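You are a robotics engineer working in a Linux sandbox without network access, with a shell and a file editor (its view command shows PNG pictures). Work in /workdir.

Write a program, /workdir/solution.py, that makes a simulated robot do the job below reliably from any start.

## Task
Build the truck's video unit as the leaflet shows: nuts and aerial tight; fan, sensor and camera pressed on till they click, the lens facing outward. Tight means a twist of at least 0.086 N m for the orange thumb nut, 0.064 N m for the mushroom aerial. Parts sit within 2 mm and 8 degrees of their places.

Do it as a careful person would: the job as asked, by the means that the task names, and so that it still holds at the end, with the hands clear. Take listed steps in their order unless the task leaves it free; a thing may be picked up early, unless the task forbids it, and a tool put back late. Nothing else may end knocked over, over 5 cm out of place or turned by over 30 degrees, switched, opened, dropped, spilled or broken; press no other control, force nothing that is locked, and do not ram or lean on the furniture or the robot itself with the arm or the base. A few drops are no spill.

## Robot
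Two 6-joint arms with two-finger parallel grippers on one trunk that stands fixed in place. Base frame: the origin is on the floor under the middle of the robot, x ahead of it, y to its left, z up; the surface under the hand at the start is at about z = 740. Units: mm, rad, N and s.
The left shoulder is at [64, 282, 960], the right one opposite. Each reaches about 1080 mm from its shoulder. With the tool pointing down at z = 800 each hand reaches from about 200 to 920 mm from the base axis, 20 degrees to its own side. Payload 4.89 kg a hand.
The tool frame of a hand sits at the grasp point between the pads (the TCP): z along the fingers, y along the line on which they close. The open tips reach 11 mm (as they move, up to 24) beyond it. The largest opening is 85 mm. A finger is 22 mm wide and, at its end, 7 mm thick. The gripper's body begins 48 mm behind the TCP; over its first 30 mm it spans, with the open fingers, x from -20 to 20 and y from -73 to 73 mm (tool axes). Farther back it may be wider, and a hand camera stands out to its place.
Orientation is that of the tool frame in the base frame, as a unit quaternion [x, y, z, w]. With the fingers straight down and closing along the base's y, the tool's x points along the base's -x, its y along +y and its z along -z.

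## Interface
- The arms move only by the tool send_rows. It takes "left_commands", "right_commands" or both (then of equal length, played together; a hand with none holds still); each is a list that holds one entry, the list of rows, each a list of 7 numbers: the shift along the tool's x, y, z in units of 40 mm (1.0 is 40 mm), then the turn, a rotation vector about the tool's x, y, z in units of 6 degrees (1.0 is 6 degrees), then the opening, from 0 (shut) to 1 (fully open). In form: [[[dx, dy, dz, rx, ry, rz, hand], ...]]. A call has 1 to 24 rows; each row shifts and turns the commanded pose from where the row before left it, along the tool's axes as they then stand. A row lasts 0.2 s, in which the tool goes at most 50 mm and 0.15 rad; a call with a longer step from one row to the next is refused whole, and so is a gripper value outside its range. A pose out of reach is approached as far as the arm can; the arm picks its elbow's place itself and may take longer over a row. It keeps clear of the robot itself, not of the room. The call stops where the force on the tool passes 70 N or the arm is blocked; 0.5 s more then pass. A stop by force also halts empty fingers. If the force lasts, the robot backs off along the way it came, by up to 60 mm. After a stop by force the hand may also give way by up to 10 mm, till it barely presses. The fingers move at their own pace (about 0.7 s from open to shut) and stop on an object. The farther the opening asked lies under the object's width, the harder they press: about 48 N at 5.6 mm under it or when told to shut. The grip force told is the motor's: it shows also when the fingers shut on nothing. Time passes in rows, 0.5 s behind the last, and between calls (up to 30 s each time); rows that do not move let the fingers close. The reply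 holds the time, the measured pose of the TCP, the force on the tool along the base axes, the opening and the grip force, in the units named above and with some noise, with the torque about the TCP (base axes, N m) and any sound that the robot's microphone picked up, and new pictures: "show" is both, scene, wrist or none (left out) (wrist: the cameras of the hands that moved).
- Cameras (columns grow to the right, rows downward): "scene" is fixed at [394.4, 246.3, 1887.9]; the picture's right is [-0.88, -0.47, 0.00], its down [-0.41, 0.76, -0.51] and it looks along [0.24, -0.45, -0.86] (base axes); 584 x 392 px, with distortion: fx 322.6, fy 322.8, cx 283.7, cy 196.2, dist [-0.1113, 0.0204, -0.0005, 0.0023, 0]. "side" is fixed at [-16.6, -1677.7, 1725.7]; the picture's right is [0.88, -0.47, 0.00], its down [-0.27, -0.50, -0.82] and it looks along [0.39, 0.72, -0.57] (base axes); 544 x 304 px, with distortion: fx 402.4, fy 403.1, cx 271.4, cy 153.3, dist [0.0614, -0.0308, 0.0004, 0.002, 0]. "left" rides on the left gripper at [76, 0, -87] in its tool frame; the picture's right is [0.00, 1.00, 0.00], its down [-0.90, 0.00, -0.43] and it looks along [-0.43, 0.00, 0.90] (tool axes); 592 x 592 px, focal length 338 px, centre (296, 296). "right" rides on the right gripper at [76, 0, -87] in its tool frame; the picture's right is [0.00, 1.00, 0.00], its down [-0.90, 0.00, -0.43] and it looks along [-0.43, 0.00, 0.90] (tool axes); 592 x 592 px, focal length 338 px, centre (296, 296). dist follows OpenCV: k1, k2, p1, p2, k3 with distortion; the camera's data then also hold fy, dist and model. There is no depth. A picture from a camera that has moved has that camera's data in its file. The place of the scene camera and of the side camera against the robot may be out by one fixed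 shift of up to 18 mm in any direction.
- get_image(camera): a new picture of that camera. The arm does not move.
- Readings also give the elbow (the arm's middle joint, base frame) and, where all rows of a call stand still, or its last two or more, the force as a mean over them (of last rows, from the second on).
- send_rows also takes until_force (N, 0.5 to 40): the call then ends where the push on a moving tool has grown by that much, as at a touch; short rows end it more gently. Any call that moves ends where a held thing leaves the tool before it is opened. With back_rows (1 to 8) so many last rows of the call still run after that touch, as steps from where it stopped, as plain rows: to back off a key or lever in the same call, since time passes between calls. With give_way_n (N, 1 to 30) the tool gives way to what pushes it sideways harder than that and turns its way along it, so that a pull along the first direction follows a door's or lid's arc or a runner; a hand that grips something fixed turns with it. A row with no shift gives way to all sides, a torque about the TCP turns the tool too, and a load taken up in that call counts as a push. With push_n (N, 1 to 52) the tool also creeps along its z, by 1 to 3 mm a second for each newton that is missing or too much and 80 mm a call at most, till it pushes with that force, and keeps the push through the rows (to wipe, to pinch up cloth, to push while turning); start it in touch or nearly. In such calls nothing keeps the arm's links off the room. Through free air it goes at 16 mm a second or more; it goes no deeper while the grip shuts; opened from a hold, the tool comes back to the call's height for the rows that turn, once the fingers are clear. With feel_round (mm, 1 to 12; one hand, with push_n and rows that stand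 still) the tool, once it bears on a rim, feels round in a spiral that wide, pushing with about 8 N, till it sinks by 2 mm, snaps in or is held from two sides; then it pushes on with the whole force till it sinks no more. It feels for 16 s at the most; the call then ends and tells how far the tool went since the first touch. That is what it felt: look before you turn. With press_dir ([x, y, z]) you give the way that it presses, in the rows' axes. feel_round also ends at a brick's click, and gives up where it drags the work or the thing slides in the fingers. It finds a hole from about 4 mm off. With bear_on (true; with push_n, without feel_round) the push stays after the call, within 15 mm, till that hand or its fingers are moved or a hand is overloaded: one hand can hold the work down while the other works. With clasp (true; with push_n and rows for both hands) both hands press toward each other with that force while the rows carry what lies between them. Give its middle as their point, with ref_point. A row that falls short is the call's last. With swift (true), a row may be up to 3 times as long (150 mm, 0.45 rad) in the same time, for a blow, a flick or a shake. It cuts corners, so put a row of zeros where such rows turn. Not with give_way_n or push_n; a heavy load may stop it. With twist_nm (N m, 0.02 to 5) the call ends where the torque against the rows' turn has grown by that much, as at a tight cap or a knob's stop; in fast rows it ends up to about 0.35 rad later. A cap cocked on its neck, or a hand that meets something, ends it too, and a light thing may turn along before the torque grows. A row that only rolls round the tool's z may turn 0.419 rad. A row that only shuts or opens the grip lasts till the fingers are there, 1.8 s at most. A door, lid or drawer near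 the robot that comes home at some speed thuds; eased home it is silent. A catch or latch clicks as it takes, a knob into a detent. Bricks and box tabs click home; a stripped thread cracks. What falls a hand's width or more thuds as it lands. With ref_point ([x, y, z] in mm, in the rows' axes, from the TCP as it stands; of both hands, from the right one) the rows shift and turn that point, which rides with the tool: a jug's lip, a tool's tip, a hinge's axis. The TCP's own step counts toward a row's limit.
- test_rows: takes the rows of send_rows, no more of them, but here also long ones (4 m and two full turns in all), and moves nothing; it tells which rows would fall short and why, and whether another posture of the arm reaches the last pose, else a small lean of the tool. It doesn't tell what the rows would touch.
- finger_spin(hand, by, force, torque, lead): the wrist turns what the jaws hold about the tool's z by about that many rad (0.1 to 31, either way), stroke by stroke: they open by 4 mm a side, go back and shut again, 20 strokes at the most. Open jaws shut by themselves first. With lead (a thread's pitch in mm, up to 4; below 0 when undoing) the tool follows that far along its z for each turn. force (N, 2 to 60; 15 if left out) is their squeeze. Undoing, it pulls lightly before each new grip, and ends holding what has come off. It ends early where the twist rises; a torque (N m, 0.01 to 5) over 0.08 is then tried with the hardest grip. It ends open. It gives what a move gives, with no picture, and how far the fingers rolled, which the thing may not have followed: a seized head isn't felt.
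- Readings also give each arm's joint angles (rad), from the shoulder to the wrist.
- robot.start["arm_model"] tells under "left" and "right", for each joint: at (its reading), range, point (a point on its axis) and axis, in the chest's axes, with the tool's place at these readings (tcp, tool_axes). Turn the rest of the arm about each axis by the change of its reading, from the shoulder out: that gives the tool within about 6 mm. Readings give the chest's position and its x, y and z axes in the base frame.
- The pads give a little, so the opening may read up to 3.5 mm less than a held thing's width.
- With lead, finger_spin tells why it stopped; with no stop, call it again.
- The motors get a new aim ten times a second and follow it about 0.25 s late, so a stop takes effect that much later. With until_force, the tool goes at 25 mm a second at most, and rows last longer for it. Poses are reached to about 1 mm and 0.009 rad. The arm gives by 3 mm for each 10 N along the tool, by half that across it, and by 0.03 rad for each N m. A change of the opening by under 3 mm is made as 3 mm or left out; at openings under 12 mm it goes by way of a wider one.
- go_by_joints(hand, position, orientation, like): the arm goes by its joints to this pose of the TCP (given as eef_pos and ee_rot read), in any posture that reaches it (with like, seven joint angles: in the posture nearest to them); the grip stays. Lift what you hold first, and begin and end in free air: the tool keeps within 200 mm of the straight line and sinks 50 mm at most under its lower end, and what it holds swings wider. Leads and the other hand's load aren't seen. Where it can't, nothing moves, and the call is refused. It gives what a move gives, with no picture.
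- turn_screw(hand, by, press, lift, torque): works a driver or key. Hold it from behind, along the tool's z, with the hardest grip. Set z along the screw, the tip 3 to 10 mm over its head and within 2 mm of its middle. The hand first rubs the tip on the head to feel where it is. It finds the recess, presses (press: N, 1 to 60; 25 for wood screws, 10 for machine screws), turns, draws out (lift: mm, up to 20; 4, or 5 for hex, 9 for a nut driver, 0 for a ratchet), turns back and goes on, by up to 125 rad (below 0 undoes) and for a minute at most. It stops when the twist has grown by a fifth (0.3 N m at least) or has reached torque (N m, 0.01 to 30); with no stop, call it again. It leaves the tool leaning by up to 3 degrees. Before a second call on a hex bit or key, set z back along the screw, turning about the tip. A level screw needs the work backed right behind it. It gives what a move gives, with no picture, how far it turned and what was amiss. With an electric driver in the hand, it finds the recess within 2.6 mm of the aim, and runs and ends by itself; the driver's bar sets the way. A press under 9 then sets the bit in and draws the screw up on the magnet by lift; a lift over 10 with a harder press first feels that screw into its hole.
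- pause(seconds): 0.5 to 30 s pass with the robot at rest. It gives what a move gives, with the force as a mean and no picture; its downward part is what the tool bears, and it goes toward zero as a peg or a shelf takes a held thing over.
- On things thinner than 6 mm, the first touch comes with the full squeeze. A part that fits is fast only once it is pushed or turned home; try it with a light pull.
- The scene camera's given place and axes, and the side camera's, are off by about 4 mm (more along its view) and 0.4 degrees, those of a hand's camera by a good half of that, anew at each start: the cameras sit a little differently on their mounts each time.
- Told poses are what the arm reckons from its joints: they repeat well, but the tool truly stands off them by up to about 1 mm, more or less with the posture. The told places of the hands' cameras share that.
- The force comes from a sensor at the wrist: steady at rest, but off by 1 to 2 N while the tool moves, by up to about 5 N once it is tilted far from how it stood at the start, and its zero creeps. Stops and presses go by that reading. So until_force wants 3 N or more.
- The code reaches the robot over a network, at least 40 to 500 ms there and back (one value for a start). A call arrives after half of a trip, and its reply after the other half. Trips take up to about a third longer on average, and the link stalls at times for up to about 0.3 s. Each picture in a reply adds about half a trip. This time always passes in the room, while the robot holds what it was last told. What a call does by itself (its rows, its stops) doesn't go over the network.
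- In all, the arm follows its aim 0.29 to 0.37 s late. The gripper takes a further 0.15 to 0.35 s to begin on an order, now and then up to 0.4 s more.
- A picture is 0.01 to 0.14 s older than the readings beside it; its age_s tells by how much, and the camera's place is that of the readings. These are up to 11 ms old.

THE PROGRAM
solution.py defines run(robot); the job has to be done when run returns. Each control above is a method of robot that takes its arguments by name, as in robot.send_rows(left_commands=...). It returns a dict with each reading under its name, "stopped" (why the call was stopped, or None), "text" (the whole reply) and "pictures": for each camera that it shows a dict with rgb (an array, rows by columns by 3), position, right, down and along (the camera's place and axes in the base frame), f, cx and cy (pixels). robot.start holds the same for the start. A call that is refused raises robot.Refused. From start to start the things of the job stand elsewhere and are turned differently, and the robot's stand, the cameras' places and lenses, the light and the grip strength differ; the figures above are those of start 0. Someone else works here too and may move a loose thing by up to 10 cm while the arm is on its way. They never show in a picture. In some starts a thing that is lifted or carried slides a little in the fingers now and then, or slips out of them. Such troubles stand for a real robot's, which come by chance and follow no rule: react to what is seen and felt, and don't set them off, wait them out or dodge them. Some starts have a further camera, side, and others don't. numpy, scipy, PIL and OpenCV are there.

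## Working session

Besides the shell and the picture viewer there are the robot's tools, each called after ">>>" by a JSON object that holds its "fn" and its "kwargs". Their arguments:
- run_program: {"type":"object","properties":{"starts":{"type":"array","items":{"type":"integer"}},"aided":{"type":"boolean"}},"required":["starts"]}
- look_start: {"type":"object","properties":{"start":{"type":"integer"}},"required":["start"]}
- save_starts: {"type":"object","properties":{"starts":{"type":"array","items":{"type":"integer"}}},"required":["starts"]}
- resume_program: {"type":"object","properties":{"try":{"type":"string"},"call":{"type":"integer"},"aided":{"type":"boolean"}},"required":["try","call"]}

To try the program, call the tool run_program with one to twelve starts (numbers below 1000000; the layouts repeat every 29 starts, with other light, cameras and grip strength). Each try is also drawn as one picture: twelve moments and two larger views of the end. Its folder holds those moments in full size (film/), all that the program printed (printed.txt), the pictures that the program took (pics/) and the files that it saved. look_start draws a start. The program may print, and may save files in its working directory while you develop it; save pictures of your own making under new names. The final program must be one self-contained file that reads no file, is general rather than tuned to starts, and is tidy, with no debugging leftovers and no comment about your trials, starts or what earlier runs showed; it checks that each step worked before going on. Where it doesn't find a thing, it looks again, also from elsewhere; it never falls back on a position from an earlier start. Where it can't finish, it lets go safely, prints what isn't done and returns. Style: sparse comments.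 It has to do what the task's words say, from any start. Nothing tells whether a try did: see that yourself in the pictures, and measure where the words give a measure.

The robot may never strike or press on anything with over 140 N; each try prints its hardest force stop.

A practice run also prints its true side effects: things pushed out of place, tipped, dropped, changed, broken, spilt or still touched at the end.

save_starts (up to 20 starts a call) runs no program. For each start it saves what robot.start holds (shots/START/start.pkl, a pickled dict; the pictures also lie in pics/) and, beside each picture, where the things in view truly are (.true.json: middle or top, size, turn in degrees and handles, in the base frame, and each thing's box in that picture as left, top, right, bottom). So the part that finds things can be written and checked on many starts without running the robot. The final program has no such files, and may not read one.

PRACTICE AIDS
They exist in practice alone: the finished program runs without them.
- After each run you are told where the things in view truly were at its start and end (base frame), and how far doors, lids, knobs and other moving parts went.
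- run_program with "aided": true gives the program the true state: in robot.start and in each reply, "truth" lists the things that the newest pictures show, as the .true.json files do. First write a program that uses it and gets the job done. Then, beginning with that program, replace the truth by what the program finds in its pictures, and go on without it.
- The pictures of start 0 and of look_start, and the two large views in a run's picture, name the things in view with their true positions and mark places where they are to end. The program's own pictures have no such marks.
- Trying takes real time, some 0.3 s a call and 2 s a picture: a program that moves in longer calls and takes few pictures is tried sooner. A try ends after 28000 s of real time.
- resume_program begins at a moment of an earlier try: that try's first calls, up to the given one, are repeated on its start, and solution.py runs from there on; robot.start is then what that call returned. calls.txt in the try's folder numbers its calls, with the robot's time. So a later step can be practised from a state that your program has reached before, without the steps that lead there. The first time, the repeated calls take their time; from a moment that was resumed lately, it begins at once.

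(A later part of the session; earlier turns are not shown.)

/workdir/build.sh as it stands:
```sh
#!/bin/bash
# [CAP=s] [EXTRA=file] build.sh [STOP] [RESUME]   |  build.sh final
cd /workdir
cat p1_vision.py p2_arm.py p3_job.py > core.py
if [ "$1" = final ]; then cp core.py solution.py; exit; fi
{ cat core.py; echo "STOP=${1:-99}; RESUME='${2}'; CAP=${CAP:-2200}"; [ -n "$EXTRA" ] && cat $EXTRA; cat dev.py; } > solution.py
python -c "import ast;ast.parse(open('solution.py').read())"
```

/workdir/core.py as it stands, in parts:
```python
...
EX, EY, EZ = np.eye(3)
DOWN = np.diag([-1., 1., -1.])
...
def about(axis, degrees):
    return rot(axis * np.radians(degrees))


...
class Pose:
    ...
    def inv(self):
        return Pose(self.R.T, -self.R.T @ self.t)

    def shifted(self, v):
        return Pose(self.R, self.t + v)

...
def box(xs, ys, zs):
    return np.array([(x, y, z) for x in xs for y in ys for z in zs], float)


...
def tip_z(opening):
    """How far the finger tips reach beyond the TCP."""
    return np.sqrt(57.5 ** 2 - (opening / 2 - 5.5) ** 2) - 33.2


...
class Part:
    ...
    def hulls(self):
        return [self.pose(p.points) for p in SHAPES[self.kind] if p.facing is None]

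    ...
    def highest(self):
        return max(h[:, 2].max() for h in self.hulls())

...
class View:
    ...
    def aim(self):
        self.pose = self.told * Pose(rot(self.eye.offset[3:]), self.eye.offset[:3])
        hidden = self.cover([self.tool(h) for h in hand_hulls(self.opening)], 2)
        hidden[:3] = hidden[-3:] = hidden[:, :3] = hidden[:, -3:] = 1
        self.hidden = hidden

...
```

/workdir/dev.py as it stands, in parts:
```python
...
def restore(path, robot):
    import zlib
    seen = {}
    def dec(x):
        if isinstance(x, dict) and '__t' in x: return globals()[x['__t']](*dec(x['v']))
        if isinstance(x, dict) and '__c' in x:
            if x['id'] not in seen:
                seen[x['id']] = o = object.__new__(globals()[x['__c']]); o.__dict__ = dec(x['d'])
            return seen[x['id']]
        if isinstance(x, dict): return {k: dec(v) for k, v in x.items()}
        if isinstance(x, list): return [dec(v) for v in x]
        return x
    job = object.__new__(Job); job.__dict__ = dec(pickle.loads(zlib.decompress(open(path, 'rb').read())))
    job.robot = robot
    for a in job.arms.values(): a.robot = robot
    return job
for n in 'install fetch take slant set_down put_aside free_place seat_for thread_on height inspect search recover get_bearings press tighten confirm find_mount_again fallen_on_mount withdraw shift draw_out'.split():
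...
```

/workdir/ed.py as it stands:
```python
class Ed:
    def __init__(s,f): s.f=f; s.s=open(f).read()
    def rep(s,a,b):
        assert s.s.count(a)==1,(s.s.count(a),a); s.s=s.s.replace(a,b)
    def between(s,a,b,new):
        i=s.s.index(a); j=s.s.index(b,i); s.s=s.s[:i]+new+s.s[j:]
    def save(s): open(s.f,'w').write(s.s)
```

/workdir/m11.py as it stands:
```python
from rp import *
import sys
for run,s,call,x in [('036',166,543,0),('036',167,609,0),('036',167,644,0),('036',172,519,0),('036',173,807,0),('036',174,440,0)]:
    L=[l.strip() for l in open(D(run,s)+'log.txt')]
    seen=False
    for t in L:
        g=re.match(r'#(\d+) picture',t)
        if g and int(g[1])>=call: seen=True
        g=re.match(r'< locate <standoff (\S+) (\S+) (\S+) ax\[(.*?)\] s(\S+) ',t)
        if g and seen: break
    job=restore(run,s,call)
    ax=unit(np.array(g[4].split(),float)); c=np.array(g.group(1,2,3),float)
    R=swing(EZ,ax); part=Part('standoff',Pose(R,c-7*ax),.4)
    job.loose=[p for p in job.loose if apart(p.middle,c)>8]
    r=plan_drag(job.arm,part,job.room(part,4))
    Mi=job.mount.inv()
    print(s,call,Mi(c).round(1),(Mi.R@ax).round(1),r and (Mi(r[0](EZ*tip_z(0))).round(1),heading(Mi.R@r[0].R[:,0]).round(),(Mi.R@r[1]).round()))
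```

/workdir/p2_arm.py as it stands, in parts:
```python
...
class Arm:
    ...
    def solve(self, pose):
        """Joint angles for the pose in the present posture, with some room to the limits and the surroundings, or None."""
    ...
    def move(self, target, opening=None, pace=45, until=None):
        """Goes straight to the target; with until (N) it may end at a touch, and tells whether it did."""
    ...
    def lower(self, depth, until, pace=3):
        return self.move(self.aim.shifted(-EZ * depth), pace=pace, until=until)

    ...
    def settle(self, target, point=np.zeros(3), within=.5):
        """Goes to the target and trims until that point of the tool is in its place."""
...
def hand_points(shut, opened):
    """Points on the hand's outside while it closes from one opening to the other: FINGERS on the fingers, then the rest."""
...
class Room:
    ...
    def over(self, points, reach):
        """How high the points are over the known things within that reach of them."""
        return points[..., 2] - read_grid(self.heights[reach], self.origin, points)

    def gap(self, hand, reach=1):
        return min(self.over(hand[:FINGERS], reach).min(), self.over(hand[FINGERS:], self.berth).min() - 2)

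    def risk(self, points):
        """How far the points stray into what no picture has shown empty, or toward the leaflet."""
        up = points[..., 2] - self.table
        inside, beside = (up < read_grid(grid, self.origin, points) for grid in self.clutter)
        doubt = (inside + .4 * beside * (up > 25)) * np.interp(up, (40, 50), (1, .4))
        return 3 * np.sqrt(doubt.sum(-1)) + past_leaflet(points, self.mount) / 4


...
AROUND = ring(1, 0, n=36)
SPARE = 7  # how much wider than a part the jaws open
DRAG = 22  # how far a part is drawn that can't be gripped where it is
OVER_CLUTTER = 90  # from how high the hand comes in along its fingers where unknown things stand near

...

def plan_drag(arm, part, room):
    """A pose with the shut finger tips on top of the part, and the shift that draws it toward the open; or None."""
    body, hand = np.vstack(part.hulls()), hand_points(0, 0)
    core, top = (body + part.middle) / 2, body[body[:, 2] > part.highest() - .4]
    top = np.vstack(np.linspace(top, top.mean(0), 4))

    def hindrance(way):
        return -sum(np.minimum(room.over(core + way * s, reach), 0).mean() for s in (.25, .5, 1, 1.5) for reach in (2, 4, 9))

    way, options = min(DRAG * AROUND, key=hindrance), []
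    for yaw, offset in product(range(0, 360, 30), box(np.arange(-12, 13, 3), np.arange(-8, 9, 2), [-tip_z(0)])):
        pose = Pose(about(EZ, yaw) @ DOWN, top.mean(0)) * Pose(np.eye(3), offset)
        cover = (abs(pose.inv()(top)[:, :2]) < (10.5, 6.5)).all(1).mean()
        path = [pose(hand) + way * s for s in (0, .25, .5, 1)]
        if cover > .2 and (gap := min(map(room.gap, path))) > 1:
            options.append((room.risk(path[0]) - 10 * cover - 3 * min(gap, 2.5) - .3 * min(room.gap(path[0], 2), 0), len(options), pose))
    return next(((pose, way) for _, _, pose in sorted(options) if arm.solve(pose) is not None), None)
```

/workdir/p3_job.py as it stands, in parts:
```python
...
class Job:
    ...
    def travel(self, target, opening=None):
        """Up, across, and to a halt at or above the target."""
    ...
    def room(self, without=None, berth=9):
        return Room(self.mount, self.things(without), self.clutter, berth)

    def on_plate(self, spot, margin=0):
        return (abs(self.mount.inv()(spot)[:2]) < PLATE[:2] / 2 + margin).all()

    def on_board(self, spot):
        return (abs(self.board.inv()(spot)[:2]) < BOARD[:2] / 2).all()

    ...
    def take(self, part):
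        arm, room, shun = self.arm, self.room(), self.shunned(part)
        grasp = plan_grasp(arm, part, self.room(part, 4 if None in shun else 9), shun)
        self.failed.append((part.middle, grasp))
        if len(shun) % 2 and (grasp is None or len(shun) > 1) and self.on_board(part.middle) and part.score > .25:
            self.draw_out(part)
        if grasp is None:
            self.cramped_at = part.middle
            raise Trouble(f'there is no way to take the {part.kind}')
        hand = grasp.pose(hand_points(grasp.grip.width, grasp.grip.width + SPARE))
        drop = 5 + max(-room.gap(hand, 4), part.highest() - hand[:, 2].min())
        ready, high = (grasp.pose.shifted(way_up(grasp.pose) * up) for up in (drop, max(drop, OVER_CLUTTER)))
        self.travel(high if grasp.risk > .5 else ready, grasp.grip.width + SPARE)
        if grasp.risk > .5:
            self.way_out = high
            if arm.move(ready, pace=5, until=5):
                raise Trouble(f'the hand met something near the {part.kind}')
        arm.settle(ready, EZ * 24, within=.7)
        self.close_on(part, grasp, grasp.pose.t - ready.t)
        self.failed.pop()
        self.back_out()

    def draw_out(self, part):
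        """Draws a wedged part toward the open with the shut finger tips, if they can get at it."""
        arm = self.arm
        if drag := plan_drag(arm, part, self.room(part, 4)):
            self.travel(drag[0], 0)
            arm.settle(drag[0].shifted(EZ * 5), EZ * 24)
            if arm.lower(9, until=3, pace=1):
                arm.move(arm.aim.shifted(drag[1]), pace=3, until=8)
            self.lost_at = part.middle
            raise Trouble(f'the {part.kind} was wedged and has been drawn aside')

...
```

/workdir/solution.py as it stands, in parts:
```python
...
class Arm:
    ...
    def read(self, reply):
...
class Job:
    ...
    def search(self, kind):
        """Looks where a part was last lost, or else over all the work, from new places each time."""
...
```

>>> {"fn": "resume_program", "kwargs": {"try": "036_start172", "call": 513, "aided": true}}

```text
start 172: the program ran to its end; ended at 1114 s after 236 calls; force stops 0; side effects: none; picture: runs/039_start172/film.png
truly, at the start (base frame, mm): red grommet middle [748.0, 316.0, 745.0], turned 92.0 degrees; brass standoff middle [660.0, -133.0, 753.0], turned 54.0 degrees; red grommet middle [554.0, 66.0, 751.0], turned -25.0 degrees; brass standoff middle [599.0, 120.0, 753.0], turned -32.0 degrees; red grommet middle [603.0, -141.0, 751.0], turned 39.0 degrees; brass standoff middle [701.0, -192.0, 753.0], turned -42.0 degrees; red grommet middle [626.0, -97.0, 751.0], turned -102.0 degrees; brass standoff middle [534.0, -108.0, 747.0], turned -11.0 degrees; green power board middle [531.0, 293.0, 750.0], turned 1.0 degrees; purple transmitter board middle [657.0, 196.0, 756.0], turned -33.0 degrees; orange thumb nut middle [740.0, 131.0, 754.0], turned -43.0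 degrees; orange thumb nut middle [558.0, 131.0, 754.0], turned 44.0 degrees; round fan middle [649.0, 281.0, 751.0], turned 115.0 degrees; white camera middle [801.0, 281.0, 754.0], turned 125.0 degrees; yellow position sensor middle [769.0, -65.0, 753.0], turned 94.0 degrees; mushroom aerial middle [783.0, -144.0, 753.0], turned -12.0 degrees
truly, at the end (base frame, mm): brass standoff middle [686.0, 75.0, 770.0], turned -34.0 degrees; brass standoff middle [646.0, 35.0, 770.0], turned -82.0 degrees; brass standoff middle [646.0, 75.0, 770.0], turned -134.0 degrees; brass standoff middle [686.0, 35.0, 770.0], turned -24.0 degrees; green power board middle [666.0, 55.0, 767.0], turned -90.0 degrees; purple transmitter board middle [657.0, 196.0, 756.0], turned -33.0 degrees; orange thumb nut middle [740.0, 131.0, 754.0], turned -43.0 degrees; orange thumb nut middle [694.0, 251.0, 754.0], turned 29.0 degrees; round fan middle [649.0, 281.0, 751.0], turned 115.0 degrees; white camera middle [801.0, 281.0, 754.0], turned 125.0 degrees; yellow position sensor middle [769.0, -65.0, 753.0], turned 94.0 degrees; mushroom aerial middle [783.0, -148.0, 753.0], turned -72.0 degrees; caddy middle [582.0, 417.0, 757.0], turned -90.0 degrees; folded club t-shirt middle [601.0, -328.0, 771.0], turned -89.0 degrees; folded club t-shirt middle [599.0, -336.0, 750.0], turned -91.0 degrees; stopwatch middle [721.0, 437.0, 748.0], turned -82.0 degrees
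there is no way to take the standoff; trying again
the standoff was wedged and has been drawn aside; trying again
there is no way to take the standoff; trying again
the standoff was wedged and has been drawn aside; trying again
there is no way to take the standoff; trying again
the standoff was wedged and has been drawn aside; trying again
placed 9 t 1114 cpu 68
```

```bash
cd /workdir; grep -n -E "TROUBLE|< locate|< plan_drag|< plan_grasp|until_force=(3|8)|check_mount P" runs/039_start172/log.txt | cut -c1-200 | head -50; diff <(cat p1_vision.py p2_arm.py p3_job.py) core.py && echo core_in_sync
```

```text
15:  < locate <standoff 682.3 58.4 770.0 ax[0. 0. 1.] s0.41 low763.0> truth [681.0, 59.0, 770.0] tilt 0 yaw 62.0
18:!!! TROUBLE there is no way to take the standoff
42:  < locate <standoff 682.3 58.7 770.0 ax[-0. -0.  1.] s0.43 low763.0> truth [681.0, 59.0, 770.0] tilt 0 yaw 62.0
47:    < plan_drag [P(682.3 58.7 801.0|z[ 0.  0. -1.] h150), [ 19.05 -11.     0.  ]]
52:      #537 t774.8  left=9 until_force=3 -> [682.6, 58.8, 800.4] F[-0.6, 0.3, 1.9] w0.0 stopped in row 8: TOUCH
53:      #538 t777.3  left=8 until_force=8 -> [701.2, 48.4, 800.3] F[-0.7, 0.5, 1.3] w0.0 
54:!!! TROUBLE the standoff was wedged and has been drawn aside
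71:   < plan_grasp G(P(560.8 129.1 771.6|z[ 0.01  0.01 -1.  ] h-46) w16 cost2.1 risk0.0)
88:      #556 t804.4  left=7 until_force=3 -> [694.9, 249.5, 771.9] F[-0.6, -0.1, 1.9] w15.7 stopped in row 7: TOUCH
138:  < locate <standoff 685.9 56.3 770.0 ax[-0.  0.  1.] s0.38 low763.0> truth [685.0, 57.0, 770.0] tilt 0 yaw 62.0
141:!!! TROUBLE there is no way to take the standoff
180:  < locate <standoff 685.9 56.3 770.0 ax[-0.  0.  1.] s0.37 low763.0> truth [685.0, 57.0, 770.0] tilt 0 yaw 62.0
185:    < plan_drag [P(688.9 56.3 801.0|z[ 0.  0. -1.] h180), [22.  0.  0.]]
193:      #631 t926.9  left=9 until_force=3 -> [689.9, 56.4, 800.5] F[-0.3, 0.0, 1.7] w0.0 stopped in row 8: TOUCH
194:      #632 t929.4  left=8 until_force=8 -> [710.9, 56.6, 800.4] F[0.0, -0.2, 0.9] w0.0 
195:!!! TROUBLE the standoff was wedged and has been drawn aside
237:  < locate <standoff 685.0 56.8 770.3 ax[-0.  0.  1.] s0.41 low763.3> truth [685.0, 57.0, 770.0] tilt 0 yaw 62.0
240:!!! TROUBLE there is no way to take the standoff
279:  < locate <standoff 684.9 56.7 770.3 ax[-0. -0.  1.] s0.37 low763.3> truth [685.0, 57.0, 770.0] tilt 0 yaw 62.0
284:    < plan_drag [P(687.9 56.7 801.3|z[ 0.  0. -1.] h180), [22.  0.  0.]]
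290:      #703 t1044.4  right=9 until_force=3 -> [688.5, 56.6, 801.0] F[0.0, -0.9, 0.7] w0.0 stopped in row 9 (right hand): TOUCH
291:      #704 t1046.9  right=8 until_force=8 -> [710.1, 56.9, 800.3] F[-0.4, -0.2, -0.4] w0.0 
292:!!! TROUBLE the standoff was wedged and has been drawn aside
315:  < locate <standoff 724.8 51.0 751.3 ax[-0.89  0.46 -0.  ] s0.45 low746.3> truth [725.0, 51.0, 751.0] tilt 90 yaw 63.0
318:   < plan_grasp G(P(727.5 49.6 771.7|z[ 0.  0. -1.] h153) w10 cost2.9 risk0.0)
335:      #728 t1079.9  right=7 until_force=3 -> [670.2, -82.8, 771.2] F[1.0, -0.8, 1.0] w10.0 stopped in row 6 (right hand): TOUCH
353:  < check_mount P(665.5 54.5 751.3|z[0. 0. 1.] h-90) yaw -89.95 True
356:      #741 t1100.8  right=6 until_force=8 -> [642.1, 12.4, 796.5] F[0.7, -0.6, 0.8] w10.0 
359:      #742 t1102.5  right=4 until_force=8 -> [642.1, 12.5, 782.6] F[1.2, -0.7, 0.4] w10.0 
375:  < check_mount P(665.7 54.4 751.3|z[0. 0. 1.] h-90) yaw -89.81 True
core_in_sync
```

```bash
cd /workdir && cat > e1.py <<'EOF'
from ed import Ed
a = Ed('p2_arm.py')
i = a.s.index('def plan_drag')
a.s = a.s[:i] + '''def plan_drag(arm, part, room):
    """A pose with the shut finger tips just behind the part's top, or else on it, and the shift that draws it into the open; or None."""
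    body, hand = np.vstack(part.hulls()), hand_points(0, 0)
    core, top = (body + part.middle) / 2, body[body[:, 2] > part.highest() - .4]
    top = np.vstack(np.linspace(top, top.mean(0), 4))

    def hindrance(way):
        return -sum(np.minimum(room.over(core + way * s, reach), 0).mean() for s in (.25, .5, 1, 1.5) for reach in (2, 4, 9))

    def cover(pose, margin=0):
        return (abs(pose.inv()(top)[:, :2]) < np.add((11, 7), margin)).all(1).mean()

    way, options = min(DRAG * AROUND, key=hindrance), []
    for yaw, offset in product(range(0, 360, 30), box(np.arange(-18, 19, 3), np.arange(-14, 15, 2), [BITE - tip_z(0)])):
        pose = Pose(about(EZ, yaw) @ DOWN, top.mean(0)) * Pose(np.eye(3), offset)
        behind = cover(pose, 1) == 0
        hold = cover(pose.shifted(.3 * way * behind))
        if hold > .25 and (gap := min(room.gap(pose(hand) + way * s) for s in (0, .25, .5, 1)) + BITE * (not behind)) > .8:
            cost = room.risk(pose(hand)) - 10 * hold - 15 * behind - 3 * min(gap, 2.5) - .3 * min(room.gap(pose(hand), 2), 0)
            options.append((cost, len(options), pose))
    return next(((pose, way) for _, _, pose in sorted(options) if arm.solve(pose) is not None), None)
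'''
a.rep("DRAG = 22  # how far a part is drawn that can't be gripped where it is\n", "DRAG, BITE = 24, 1.8  # how far a wedged part is drawn, and how far below its top the finger tips aim\n")
a.save()
j = Ed('p3_job.py')
j.rep('''            arm.settle(drag[0].shifted(EZ * 5), EZ * 24)
            if arm.lower(9, until=3, pace=1):
                arm.move(arm.aim.shifted(drag[1]), pace=3, until=8)
''', '''            arm.settle(drag[0].shifted(EZ * 7), EZ * 24)
            arm.lower(arm.pose.t[2] - drag[0].t[2], until=3, pace=1)
            arm.move(arm.aim.shifted(drag[1]), pace=3, until=8)
''')
j.rep("        if len(shun) % 2 and (grasp is None or len(shun) > 1) and self.on_board(part.middle) and part.score > .25:\n",
      "        if (shun if grasp is None else len(shun) == 3) and self.on_board(part.middle) and part.score > .25:\n")
j.save()
EOF
python e1.py && CAP=1500 ./build.sh 9 /workdir/runs/036_start172/ck_513.z && sed -i 's/c-7\*ax),.4)/c-7*ax),.4); part.pose.t[2]+=job.level_under(c)-part.lowest()/' m11.py && time python m11.py
```

```text
166 543 [-2.5 17.9 17.4] [-0.   1.   0.1] (array([ 1.4, 33.5, 21.2]), np.float64(-90.0), array([-0., 24.,  0.]))
167 609 [23.3 13.  18.7] [-0.  0.  1.] (array([32.9,  7.8, 24.6]), np.float64(-30.0), array([ 12., -21.,  -0.]))
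167 644 [23.2  0.8 18.1] [-0.  0.  1.] (array([29. , -1.3, 24.3]), np.float64(-0.0), array([ 15., -18.,  -0.]))
172 519 [-4.7 15.9 18.3] [-0.  -0.1  1. ] (array([-8. ,  3.1, 24.7]), np.float64(-120.0), array([12., 21.,  0.]))
173 807 [  4.1 -16.5  19.4] [-1.   0.2  0.1] (array([  3.8, -24.3,  21.7]), np.float64(-90.0), array([-12., -21.,   0.]))
174 440 [39.2 -5.1 -0.2] [-0.8  0.6  0.1] (array([41.5, 12. ,  9. ]), np.float64(60.0), array([  4., -24.,   0.]))
real	0m1.992s
user	0m2.014s
sys	0m0.081s
```

>>> {"fn": "resume_program", "kwargs": {"try": "036_start172", "call": 513, "aided": true}}

```text
start 172: the program ran to its end; ended at 866 s after 86 calls; force stops 0; side effects: none; picture: runs/040_start172/film.png
truly, at the start (base frame, mm): red grommet middle [748.0, 316.0, 745.0], turned 92.0 degrees; brass standoff middle [660.0, -133.0, 753.0], turned 54.0 degrees; red grommet middle [554.0, 66.0, 751.0], turned -25.0 degrees; brass standoff middle [599.0, 120.0, 753.0], turned -32.0 degrees; red grommet middle [603.0, -141.0, 751.0], turned 39.0 degrees; brass standoff middle [701.0, -192.0, 753.0], turned -42.0 degrees; red grommet middle [626.0, -97.0, 751.0], turned -102.0 degrees; brass standoff middle [534.0, -108.0, 747.0], turned -11.0 degrees; green power board middle [531.0, 293.0, 750.0], turned 1.0 degrees; purple transmitter board middle [657.0, 196.0, 756.0], turned -33.0 degrees; orange thumb nut middle [740.0, 131.0, 754.0], turned -43.0 degrees; orange thumb nut middle [558.0, 131.0, 754.0], turned 44.0 degrees; round fan middle [649.0, 281.0, 751.0], turned 115.0 degrees; white camera middle [801.0, 281.0, 754.0], turned 125.0 degrees; yellow position sensor middle [769.0, -65.0, 753.0], turned 94.0 degrees; mushroom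 aerial middle [783.0, -144.0, 753.0], turned -12.0 degrees
truly, at the end (base frame, mm): red grommet middle [646.0, 74.0, 756.0], turned -88.0 degrees; brass standoff middle [686.0, 75.0, 770.0], turned -34.0 degrees; red grommet middle [646.0, 35.0, 756.0], turned 88.0 degrees; brass standoff middle [646.0, 35.0, 770.0], turned 125.0 degrees; brass standoff middle [646.0, 75.0, 770.0], turned -134.0 degrees; brass standoff middle [686.0, 35.0, 770.0], turned -24.0 degrees; green power board middle [666.0, 55.0, 767.0], turned -90.0 degrees; purple transmitter board middle [657.0, 196.0, 756.0], turned -33.0 degrees; orange thumb nut middle [740.0, 131.0, 754.0], turned -43.0 degrees; orange thumb nut middle [697.0, 251.0, 754.0], turned 30.0 degrees; round fan middle [649.0, 281.0, 751.0], turned 115.0 degrees; white camera middle [801.0, 281.0, 754.0], turned 125.0 degrees; yellow position sensor middle [769.0, -65.0, 753.0], turned 94.0 degrees; mushroom aerial middle [783.0, -148.0, 753.0], turned -72.0 degrees; caddy middle [582.0, 417.0, 757.0], turned -90.0 degrees; folded club t-shirt middle [601.0, -328.0, 771.0], turned -89.0 degrees
there is no way to take the standoff; trying again
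the standoff was wedged and has been drawn aside; trying again
placed 9 t 866 cpu 15
```

```bash
cd /workdir; for f in p1_vision p2_arm p3_job; do cp $f.py bak/${f:0:2}_v6.py; done; ls bak | tail -20; for d in runs/026_start*; do echo $d $(grep -c "no way" $d/log.txt) $(grep "GAVE" $d/log.txt | tr '\n' ' '); grep "CHECKP\|no way" $d/log.txt | grep -B1 -m1 "no way"; done; CAP=1700 ./build.sh 9 /workdir/runs/036_start173/ck_742.z
```

```text
p1_v2.py
p1_v3.py
p1_v4.py
p1_v5.py
p1_v6.py
p1_vision.py
p2_arm.py
p2_v2.py
p2_v3.py
p2_v4.py
p2_v5.py
p2_v6.py
p3_job.py
p3_v2.py
p3_v3.py
p3_v4.py
p3_v5.py
p3_v6.py
solution_v1.py
runs/026_start153 0
runs/026_start154 6 GAVE UP sensor
CHECKPOINT call 679 step 14 t1266 cpu 55
!!! TROUBLE there is no way to take the sensor
runs/026_start155 6 GAVE UP sensor
CHECKPOINT call 697 step 14 t1384 cpu 71
!!! TROUBLE there is no way to take the sensor
runs/026_start156 2 GAVE UP aerial
CHECKPOINT call 972 step 14 t1828 cpu 168
!!! TROUBLE there is no way to take the sensor
runs/026_start157 0
runs/026_start158 0
runs/026_start159 6 GAVE UP sensor
CHECKPOINT call 768 step 14 t1617 cpu 111
!!! TROUBLE there is no way to take the sensor
runs/026_start160 0
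runs/026_start161 3 GAVE UP fan
CHECKPOINT call 676 step 12 t1244 cpu 65
!!! TROUBLE there is no way to take the fan
runs/026_start162 0 GAVE UP fan
runs/026_start163 0
runs/026_start164 5 GAVE UP fan
CHECKPOINT call 573 step 12 t1079 cpu 81
!!! TROUBLE there is no way to take the fan
```

>>> {"fn": "resume_program", "kwargs": {"try": "036_start173", "call": 742, "aided": true}}

```text
start 173: the program ran to its end; ended at 1284 s after 158 calls; force stops 0; side effects: none; picture: runs/041_start173/film.png
truly, at the start (base frame, mm): red grommet middle [579.0, 97.0, 751.0], turned -14.0 degrees; brass standoff middle [688.0, 160.0, 753.0], turned 102.0 degrees; red grommet middle [619.0, 285.0, 751.0], turned 114.0 degrees; brass standoff middle [560.0, 230.0, 753.0], turned 104.0 degrees; red grommet middle [696.0, 211.0, 751.0], turned -146.0 degrees; brass standoff middle [799.0, 9.0, 747.0], turned 151.0 degrees; red grommet middle [611.0, 65.0, 751.0], turned 114.0 degrees; brass standoff middle [651.0, 161.0, 753.0], turned 10.0 degrees; green power board middle [534.0, 4.0, 750.0], turned -69.0 degrees; purple transmitter board middle [681.0, -65.0, 756.0], turned -2.0 degrees; orange thumb nut middle [786.0, 128.0, 750.0], turned 50.0 degrees; orange thumb nut middle [733.0, -42.0, 754.0], turned -138.0 degrees; round fan middle [781.0, 289.0, 750.0], turned -167.0 degrees; white camera middle [662.0, 301.0, 760.0], turned 155.0 degrees; yellow position sensor middle [660.0, -134.0, 753.0], turned 11.0 degrees; mushroom aerial middle [555.0, -95.0, 752.0], turned 136.0 degrees
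truly, at the end (base frame, mm): brass standoff middle [646.0, 35.0, 770.0], turned -172.0 degrees; brass standoff middle [686.0, 75.0, 770.0], turned 106.0 degrees; brass standoff middle [686.0, 35.0, 770.0], turned 129.0 degrees; brass standoff middle [646.0, 75.0, 770.0], turned 121.0 degrees; green power board middle [665.0, 55.0, 767.0], turned -90.0 degrees; purple transmitter board middle [681.0, -65.0, 756.0], turned -2.0 degrees; orange thumb nut middle [786.0, 128.0, 750.0], turned 42.0 degrees; orange thumb nut middle [734.0, -43.0, 754.0], turned -138.0 degrees; round fan middle [781.0, 289.0, 750.0], turned -167.0 degrees; white camera middle [662.0, 301.0, 760.0], turned 155.0 degrees; yellow position sensor middle [661.0, -134.0, 753.0], turned 11.0 degrees; mushroom aerial middle [557.0, 25.0, 752.0], turned -83.0 degrees; caddy middle [582.0, 417.0, 757.0], turned -90.0 degrees; folded club t-shirt middle [601.0, -328.0, 771.0], turned -89.0 degrees; folded club t-shirt middle [599.0, -336.0, 750.0], turned -91.0 degrees; stopwatch middle [721.0, 437.0, 748.0], turned -82.0 degrees
there is no way to take the standoff; trying again
the standoff was wedged and has been drawn aside; trying again
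the standoff was wedged and has been drawn aside; trying again
the standoff was wedged and has been drawn aside; trying again
placed 9 t 1284 cpu 19
```

```bash
cd /workdir; grep -E "TROUBLE|< locate|< plan_drag|< plan_grasp|until_force=(3|8)|check_mount P" runs/041_start173/log.txt | sed -E 's/ +/ /g' | cut -c1-170 | head -30; CAP=2300 ./build.sh 15 /workdir/runs/026_start154/ck_679.z
```

```text
 < locate <standoff 650.0 48.8 768.1 ax[ 0.16 0.99 -0. ] s0.41 low763.1> truth [650.0, 49.0, 768.0] tilt 90 yaw -9.0
!!! TROUBLE there is no way to take the standoff
 < locate <standoff 650.0 48.7 768.1 ax[ 0.16 0.99 -0. ] s0.44 low763.1> truth [650.0, 49.0, 768.0] tilt 90 yaw -9.0
 < plan_drag [P(646.1 51.7 795.2|z[ 0. 0. -1.] h-90), [-22.55 8.21 0. ]]
 #777 t1094.8 right=8 until_force=3 -> [646.2, 51.7, 796.2] F[-0.3, 0.0, 2.3] w0.0 
 #778 t1097.4 right=9 until_force=8 -> [623.5, 60.1, 795.0] F[0.7, 0.2, 0.4] w0.0 
!!! TROUBLE the standoff was wedged and has been drawn aside
 < locate <standoff 645.2 50.0 768.1 ax[ 0.16 0.99 -0. ] s0.39 low763.2> truth [645.0, 51.0, 768.0] tilt 90 yaw -9.0
 < plan_drag [P(641.3 53.0 795.2|z[ 0. 0. -1.] h-90), [-20.78 12. 0. ]]
 #801 t1134.3 left=7 until_force=3 -> [641.4, 53.3, 796.5] F[0.3, -0.2, 0.8] w0.0 
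 #802 t1137.0 left=9 until_force=8 -> [620.5, 65.2, 795.9] F[0.0, -0.1, 1.0] w0.0 
!!! TROUBLE the standoff was wedged and has been drawn aside
 < locate <standoff 644.0 51.6 768.1 ax[ 0.14 0.99 -0. ] s0.35 low763.1> truth [645.0, 51.0, 768.0] tilt 90 yaw -9.0
 < plan_drag [P(641.2 50.2 795.3|z[ 0. 0. -1.] h-150), [-20.78 12. 0. ]]
 #834 t1186.6 right=8 until_force=3 -> [641.1, 49.9, 796.3] F[0.0, 0.4, 1.7] w0.0 
 #835 t1189.2 right=9 until_force=8 -> [620.8, 61.9, 795.0] F[0.6, 0.0, -0.2] w0.0 
!!! TROUBLE the standoff was wedged and has been drawn aside
 < locate <standoff 612.6 56.5 751.1 ax[-0.23 0.97 0. ] s0.40 low746.1> truth [612.0, 56.0, 751.0] tilt 90 yaw 13.0
 < plan_grasp G(P(612.6 56.5 771.5|z[-0. 0. -1.] h-167) w14 cost10.8 risk0.0)
 #860 t1223.8 right=7 until_force=3 -> [591.3, 97.2, 770.8] F[0.1, 0.8, -0.2] w14.1 stopped in row 6 (right hand): TOUCH
 < locate <standoff 590.8 97.5 751.1 ax[ 0. 1. -0.] s0.46 low746.1> truth [591.0, 97.0, 751.0] tilt 90 yaw 0.0
 < plan_grasp G(P(589.0 99.5 772.7|z[ 0.08 -0. -1. ] h-90) w10 cost1.9 risk0.0)
 #878 t1248.6 right=7 until_force=3 -> [637.3, 176.0, 773.0] F[-0.2, 0.3, 0.8] w9.7 stopped in row 6 (right hand): TOUCH
 < check_mount P(665.3 54.8 751.1|z[-0. -0. 1.] h-90) yaw -90.42 True
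 #892 t1270.3 right=6 until_force=8 -> [642.5, 13.5, 796.6] F[-0.2, 1.2, -0.4] w9.7 
 #893 t1271.9 right=4 until_force=8 -> [642.0, 13.0, 781.5] F[0.6, 1.0, -0.3] w9.7 
 < check_mount P(665.9 54.9 751.1|z[-0. -0. 1.] h-90) yaw -90.39 True
```

>>> {"fn": "resume_program", "kwargs": {"try": "026_start154", "call": 679, "aided": true}}

```text
start 154: the program ran to its end; ended at 1267 s after 0 calls; force stops 0; side effects: none; picture: runs/042_start154/film.png
truly, at the start (base frame, mm): red grommet middle [587.0, 174.0, 745.0], turned -98.0 degrees; brass standoff middle [809.0, 127.0, 753.0], turned -14.0 degrees; red grommet middle [717.0, 154.0, 751.0], turned -40.0 degrees; brass standoff middle [764.0, -191.0, 753.0], turned 135.0 degrees; red grommet middle [752.0, 182.0, 751.0], turned 144.0 degrees; brass standoff middle [611.0, -18.0, 753.0], turned -24.0 degrees; red grommet middle [844.0, 108.0, 745.0], turned 169.0 degrees; brass standoff middle [581.0, -163.0, 747.0], turned -62.0 degrees; green power board middle [599.0, 65.0, 752.0], turned 20.0 degrees; purple transmitter board middle [695.0, -136.0, 756.0], turned -23.0 degrees; orange thumb nut middle [676.0, 171.0, 754.0], turned 136.0 degrees; orange thumb nut middle [689.0, 224.0, 754.0], turned 83.0 degrees; round fan middle [582.0, 239.0, 745.0], turned 162.0 degrees; white camera middle [758.0, 282.0, 760.0], turned 6.0 degrees; yellow position sensor middle [581.0, -109.0, 747.0], turned 29.0 degrees; mushroom aerial middle [811.0, -12.0, 753.0], turned -1.0 degrees
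truly, at the end (base frame, mm): red grommet middle [697.0, 35.0, 756.0], turned -78.0 degrees; brass standoff middle [698.0, 74.0, 770.0], turned -27.0 degrees; red grommet middle [697.0, 74.0, 756.0], turned -38.0 degrees; red grommet middle [737.0, 34.0, 756.0], turned 165.0 degrees; green power board middle [717.0, 54.0, 767.0], turned -90.0 degrees; purple transmitter board middle [718.0, 54.0, 787.0], turned -90.0 degrees; orange thumb nut middle [698.0, 74.0, 789.0], turned 48.0 degrees; orange thumb nut middle [737.0, 34.0, 789.0], turned 76.0 degrees; round fan middle [718.0, 54.0, 795.0], turned 21.0 degrees; white camera middle [718.0, 117.0, 765.0], turned -91.0 degrees; yellow position sensor middle [707.0, 93.0, 763.0], turned -34.0 degrees; mushroom aerial middle [813.0, -10.0, 753.0], turned 52.0 degrees; roof mount middle [717.0, 54.0, 768.0], turned -90.0 degrees; video kit board middle [717.0, 55.0, 747.0], turned -90.0 degrees; transponder middle [765.0, 360.0, 748.0], turned -102.0 degrees; video unit leaflet middle [1009.0, 52.0, 873.0], turned -91.0 degrees
clear(pivots[3:]) else None
                                                            ~~~~~~~~~~~~~~~~^^^^^^^^^^^^
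  File "solution.py", line 735, in wrist_clear
    aside = pivots[:, 1] - self.midline
                           ^^^^^^^^^^^^
AttributeError: 'Arm' object has no attribute 'midline'

placed 14 t 0 cpu 2
```

```bash
cd /workdir && cat > e1.py <<'EOF'
from ed import Ed
d = Ed('dev.py')
d.rep("    for a in job.arms.values(): a.robot = robot\n", "    for a in job.arms.values(): a.robot = robot; a.__dict__.setdefault('midline', job.mount.t[1])\n")
d.save()
a = Ed('p2_arm.py')
a.rep("            options.append((cost, len(options), pose))\n", "            options.append((cost, len(options), pose.shifted(-EZ * BITE * (not behind))))\n")
a.save()
EOF
python e1.py && CAP=2300 ./build.sh 15 /workdir/runs/026_start154/ck_679.z && python - <<'EOF'
from rp import *
j=restore('026',154,679); print(sorted(j.__dict__))
EOF
```

```text
['arm', 'arms', 'board', 'chance', 'clutter', 'cramped_at', 'done', 'doubted', 'failed', 'grasp', 'held', 'index', 'loose', 'lost_at', 'mount', 'placed', 'plate_z', 'retries', 'robot', 'searches', 'steps', 'way_out']
```

>>> {"fn": "resume_program", "kwargs": {"try": "026_start154", "call": 679, "aided": true}}

```text
start 154: the program ran to its end; ended at 1580 s after 207 calls; force stops 0; side effects: none; picture: runs/043_start154/film.png
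truly, at the start (base frame, mm): red grommet middle [587.0, 174.0, 745.0], turned -98.0 degrees; brass standoff middle [809.0, 127.0, 753.0], turned -14.0 degrees; red grommet middle [717.0, 154.0, 751.0], turned -40.0 degrees; brass standoff middle [764.0, -191.0, 753.0], turned 135.0 degrees; red grommet middle [752.0, 182.0, 751.0], turned 144.0 degrees; brass standoff middle [611.0, -18.0, 753.0], turned -24.0 degrees; red grommet middle [844.0, 108.0, 745.0], turned 169.0 degrees; brass standoff middle [581.0, -163.0, 747.0], turned -62.0 degrees; green power board middle [599.0, 65.0, 752.0], turned 20.0 degrees; purple transmitter board middle [695.0, -136.0, 756.0], turned -23.0 degrees; orange thumb nut middle [676.0, 171.0, 754.0], turned 136.0 degrees; orange thumb nut middle [689.0, 224.0, 754.0], turned 83.0 degrees; round fan middle [582.0, 239.0, 745.0], turned 162.0 degrees; white camera middle [758.0, 282.0, 760.0], turned 6.0 degrees; yellow position sensor middle [581.0, -109.0, 747.0], turned 29.0 degrees; mushroom aerial middle [811.0, -12.0, 753.0], turned -1.0 degrees
truly, at the end (base frame, mm): red grommet middle [698.0, 34.0, 756.0], turned -78.0 degrees; brass standoff middle [698.0, 74.0, 770.0], turned -27.0 degrees; red grommet middle [697.0, 74.0, 756.0], turned -38.0 degrees; brass standoff middle [738.0, 34.0, 770.0], turned 22.0 degrees; red grommet middle [737.0, 34.0, 756.0], turned 165.0 degrees; brass standoff middle [698.0, 34.0, 770.0], turned -84.0 degrees; green power board middle [717.0, 54.0, 767.0], turned -90.0 degrees; purple transmitter board middle [718.0, 54.0, 787.0], turned -90.0 degrees; orange thumb nut middle [698.0, 74.0, 789.0], turned 48.0 degrees; orange thumb nut middle [738.0, 34.0, 789.0], turned 77.0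 degrees; round fan middle [718.0, 54.0, 795.0], turned 21.0 degrees; white camera middle [718.0, 117.0, 765.0], turned -91.0 degrees; yellow position sensor middle [701.0, -4.0, 758.0], turned -104.0 degrees; mushroom aerial middle [813.0, -10.0, 753.0], turned 52.0 degrees; caddy middle [632.0, 417.0, 757.0], turned -90.0 degrees; folded club t-shirt middle [651.0, -328.0, 771.0], turned -89.0 degrees
there is no way to take the sensor; trying again
the sensor was wedged and has been drawn aside; trying again
the sensor was wedged and has been drawn aside; trying again
the sensor was wedged and has been drawn aside; trying again
the sensor was wedged and has been drawn aside; trying again
placed 15 t 1580 cpu 33
```

```bash
cd /workdir; grep -E "TROUBLE|< locate|< plan_drag|< plan_grasp|until_force=(3|8)" runs/043_start154/log.txt | sed -E 's/ +/ /g' | cut -c1-170 | head -26
./build.sh final && python - <<'EOF'
import ast,re,collections
s=open('solution.py').read(); t=ast.parse(s)
names=collections.Counter(re.findall(r'[A-Za-z_]\w*',s))
defs=[n.name for n in ast.walk(t) if isinstance(n,(ast.FunctionDef,ast.ClassDef))]+[x.id for n in t.body if isinstance(n,ast.Assign) for tg in n.targets for x in ast.walk(tg) if isinstance(x,ast.Name)]
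print('unused',[d for d in defs if names[d]<2 and not d.startswith('__')])
print('lines',s.count('\n'),'max len',max(map(len,s.split('\n'))))
print([l.strip() for l in s.split('\n') if re.search(r'open\(|pickle|truth|import |print\(',l)])
EOF
grep -n "#" solution.py | grep -v "# ----" | cut -c1-200
```

```text
 < locate <sensor 707.5 93.4 762.4 ax[0.38 0.92 0.1 ] s0.40 low749.7> truth [707.0, 93.0, 763.0] tilt 86 yaw -34.0
!!! TROUBLE there is no way to take the sensor
 < locate <sensor 707.1 92.5 762.8 ax[0.39 0.92 0.05] s0.46 low750.5> truth [707.0, 93.0, 763.0] tilt 86 yaw -34.0
 < plan_drag [P(698.1 98.2 795.2|z[ 0. 0. -1.] h-60), [-23.64 4.17 0. ]]
 #708 t1310.0 left=7 until_force=3 -> [698.4, 98.2, 798.6] F[0.4, 0.8, 1.0] w0.0 stopped in row 6: TOUCH
 #709 t1312.6 left=9 until_force=8 -> [674.9, 101.8, 798.8] F[0.9, 0.1, 0.5] w0.0 
!!! TROUBLE the sensor was wedged and has been drawn aside
 < locate <sensor 700.9 94.7 764.3 ax[0.37 0.93 0.06] s0.41 low751.8> truth [701.0, 95.0, 763.0] tilt 90 yaw 158.0
 < plan_drag [P(691.5 97.9 796.7|z[ 0. 0. -1.] h180), [-23.64 4.17 0. ]]
 #733 t1350.3 right=8 until_force=3 -> [691.9, 98.1, 798.1] F[0.2, 0.1, 0.7] w0.0 stopped in row 8 (right hand): TOUCH
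 #734 t1352.9 right=9 until_force=8 -> [668.6, 102.5, 798.4] F[0.7, 0.2, -0.2] w0.0 
!!! TROUBLE the sensor was wedged and has been drawn aside
 < locate <sensor 702.1 95.7 762.8 ax[0.36 0.93 0.08] s0.30 low750.2> truth [701.0, 94.0, 763.0] tilt 90 yaw 158.0
 < plan_drag [P(691.5 97.5 795.3|z[ 0. 0. -1.] h-150), [-23.64 -4.17 0. ]]
 #776 t1406.2 left=8 until_force=3 -> [691.6, 97.2, 798.2] F[0.3, 0.3, 0.5] w0.0 stopped in row 8: TOUCH
 #777 t1408.8 left=9 until_force=8 -> [667.6, 92.9, 797.7] F[0.7, 0.2, 0.3] w0.0 
!!! TROUBLE the sensor was wedged and has been drawn aside
 < locate <sensor 689.7 95.9 763.9 ax[-0.07 0.99 0.09] s0.43 low751.3> truth [689.0, 95.0, 763.0] tilt 88 yaw -175.0
 < plan_drag [P(679.0 90.8 798.2|z[ 0. 0. -1.] h150), [ 0. 24. 0.]]
 #794 t1429.8 left=7 until_force=3 -> [678.8, 90.7, 798.2] F[0.3, -0.2, 0.9] w0.0 
 #795 t1432.3 left=8 until_force=8 -> [678.9, 115.2, 799.3] F[0.1, 1.0, 3.6] w0.0 
!!! TROUBLE the sensor was wedged and has been drawn aside
 < locate <sensor 690.3 114.9 758.1 ax[ 0. -0. -1.] s0.30 low751.1> truth [690.0, 115.0, 758.0] tilt 180 yaw 142.0
 < plan_grasp G(P(680.5 119.4 778.4|z[ 0.13 -0.06 -0.99] h155) w24 cost66.3 risk0.0)
 #819 t1468.7 left=7 until_force=3 -> [722.5, 179.3, 778.2] F[-0.1, 1.7, 2.8] w23.9 stopped in row 6: TOUCH
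 < locate <sensor 710.5 201.8 753.1 ax[ 0. 0. -1.] s0.30 low746.1> truth [710.0, 202.0, 753.0] tilt 180 yaw 107.0
unused ['run']
lines 1762 max len 159
['from collections import namedtuple', 'from itertools import product', 'import cv2', 'import numpy as np', 'from scipy.spatial.transform import Rotation', 'def in_the_open(self, spot, width=290):', 'return self.in_the_open(part.middle) or sum(colour_match(part.kind, part.pose, [v]) > .3 for v in views) > 1', 'found += find_parts(views, lambda s: wanted(s) and self.in_the_open(s, 265), known, [sought], True)', 'print(f\'{trouble}{"; trying again" if attempt < TRIES - 1 else ""}\')', "print('Not done:', ', '.join(step.kind for step in job.steps[job.done:]))", "print('The hands are not clear.')"]
196:WARMTH = (.16, .29)  # the wooden board's colour ratios against grey
197:GLARE = 240  # brass that mirrors a lamp is at least this bright, whatever its hue
376:                weight *= rate[:, 2] > -.1  # where its side shows, the edge is double
408:# the colour that gives a part away, and that patch's least and greatest area (mm2)
623:                spots -= EZ * BOARD[2] * ((view.pose.t - spots[0]) @ outward > 0)  # a side that shows is wood too
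824:            self.aim = self.pose.shifted(-EZ * .46 * np.clip(self.force[2], 0, force))  # the aim stays where the arm's give left it
912:        self.berth = berth  # for the hand behind its fingers
932:# width between the pads, the closing axes, the points that the pads should cover, how low on the part the tips may go
933:# (None for a grip that only serves to move the part), and how unwelcome the grip is
937:SPARE = 7  # how much wider than a part the jaws open
938:DRAG, BITE = 24, 1.8  # how far a wedged part is drawn, and how far below its top the finger tips aim
939:OVER_CLUTTER = 90  # from how high the hand comes in along its fingers where unknown things stand near
1009:        cost += 6 * (R[:, 0] @ part.pose.R[:, 1] > .7)  # the wrist would be at its stop over the mount
1079:# where a part goes on the mount, and the heights of its underside: when home, when it first bears, surely on its pins, and on top of them
1089:TRIES = 9  # for each step
1090:SLANT = 40  # the hand's lean when it takes a lying part that is to be stood up
1091:SLANT_TIP = {'grommet': -1, 'standoff': 0, 'nut': 8, 'aerial': 51}  # where along that part the finger tips go
1092:SPIN_TIP = {'nut': 43, 'aerial': 58}  # the finger tips' height over the plate when they turn a part
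1414:        # the pads square up a part that they meet crosswise
1609:            if early > 1.2:  # it hangs lower in the fingers than was thought: shift it along the line of sight
1733:            except (Trouble, self.robot.Refused, ValueError, cv2.error) as trouble:  # the last two: a picture that can't be used
```

```bash
cd /workdir && cat > e1.py <<'EOF'
from ed import Ed
j = Ed('p3_job.py')
j.rep("and self.on_board(part.middle) and part.score > .25:\n            self.draw_out", "and self.on_plate(part.middle, 25) and part.score > .25:\n            self.draw_out")
j.rep('''"""Draws a wedged part toward the open with the shut finger tips, if they can get at it."""''', '''"""Draws a part that is wedged on the mount toward the open with the shut finger tips, if they can get at it."""''')
j.rep('''            self.travel(drag[0], 0)
            arm.settle(drag[0].shifted(EZ * 7), EZ * 24)
            arm.lower(arm.pose.t[2] - drag[0].t[2], until=3, pace=1)
            arm.move(arm.aim.shifted(drag[1]), pace=3, until=8)
''', '''            tool, way = drag
            self.travel(tool, 0)
            arm.settle(tool.shifted(EZ * 7), EZ * 24)
            arm.lower(arm.pose.t[2] - tool.t[2], until=3, pace=1)
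            arm.move(arm.aim.shifted(way), pace=3, until=8)
''')
j.save()
EOF
python e1.py && ./build.sh final && python -c "import solution" && cp solution.py bak/solution_v7.py && for f in p1_vision p2_arm p3_job; do cp $f.py bak/${f:0:2}_v7.py; done; grep -c "DEV ONLY" solution.py
```

```text
0
```

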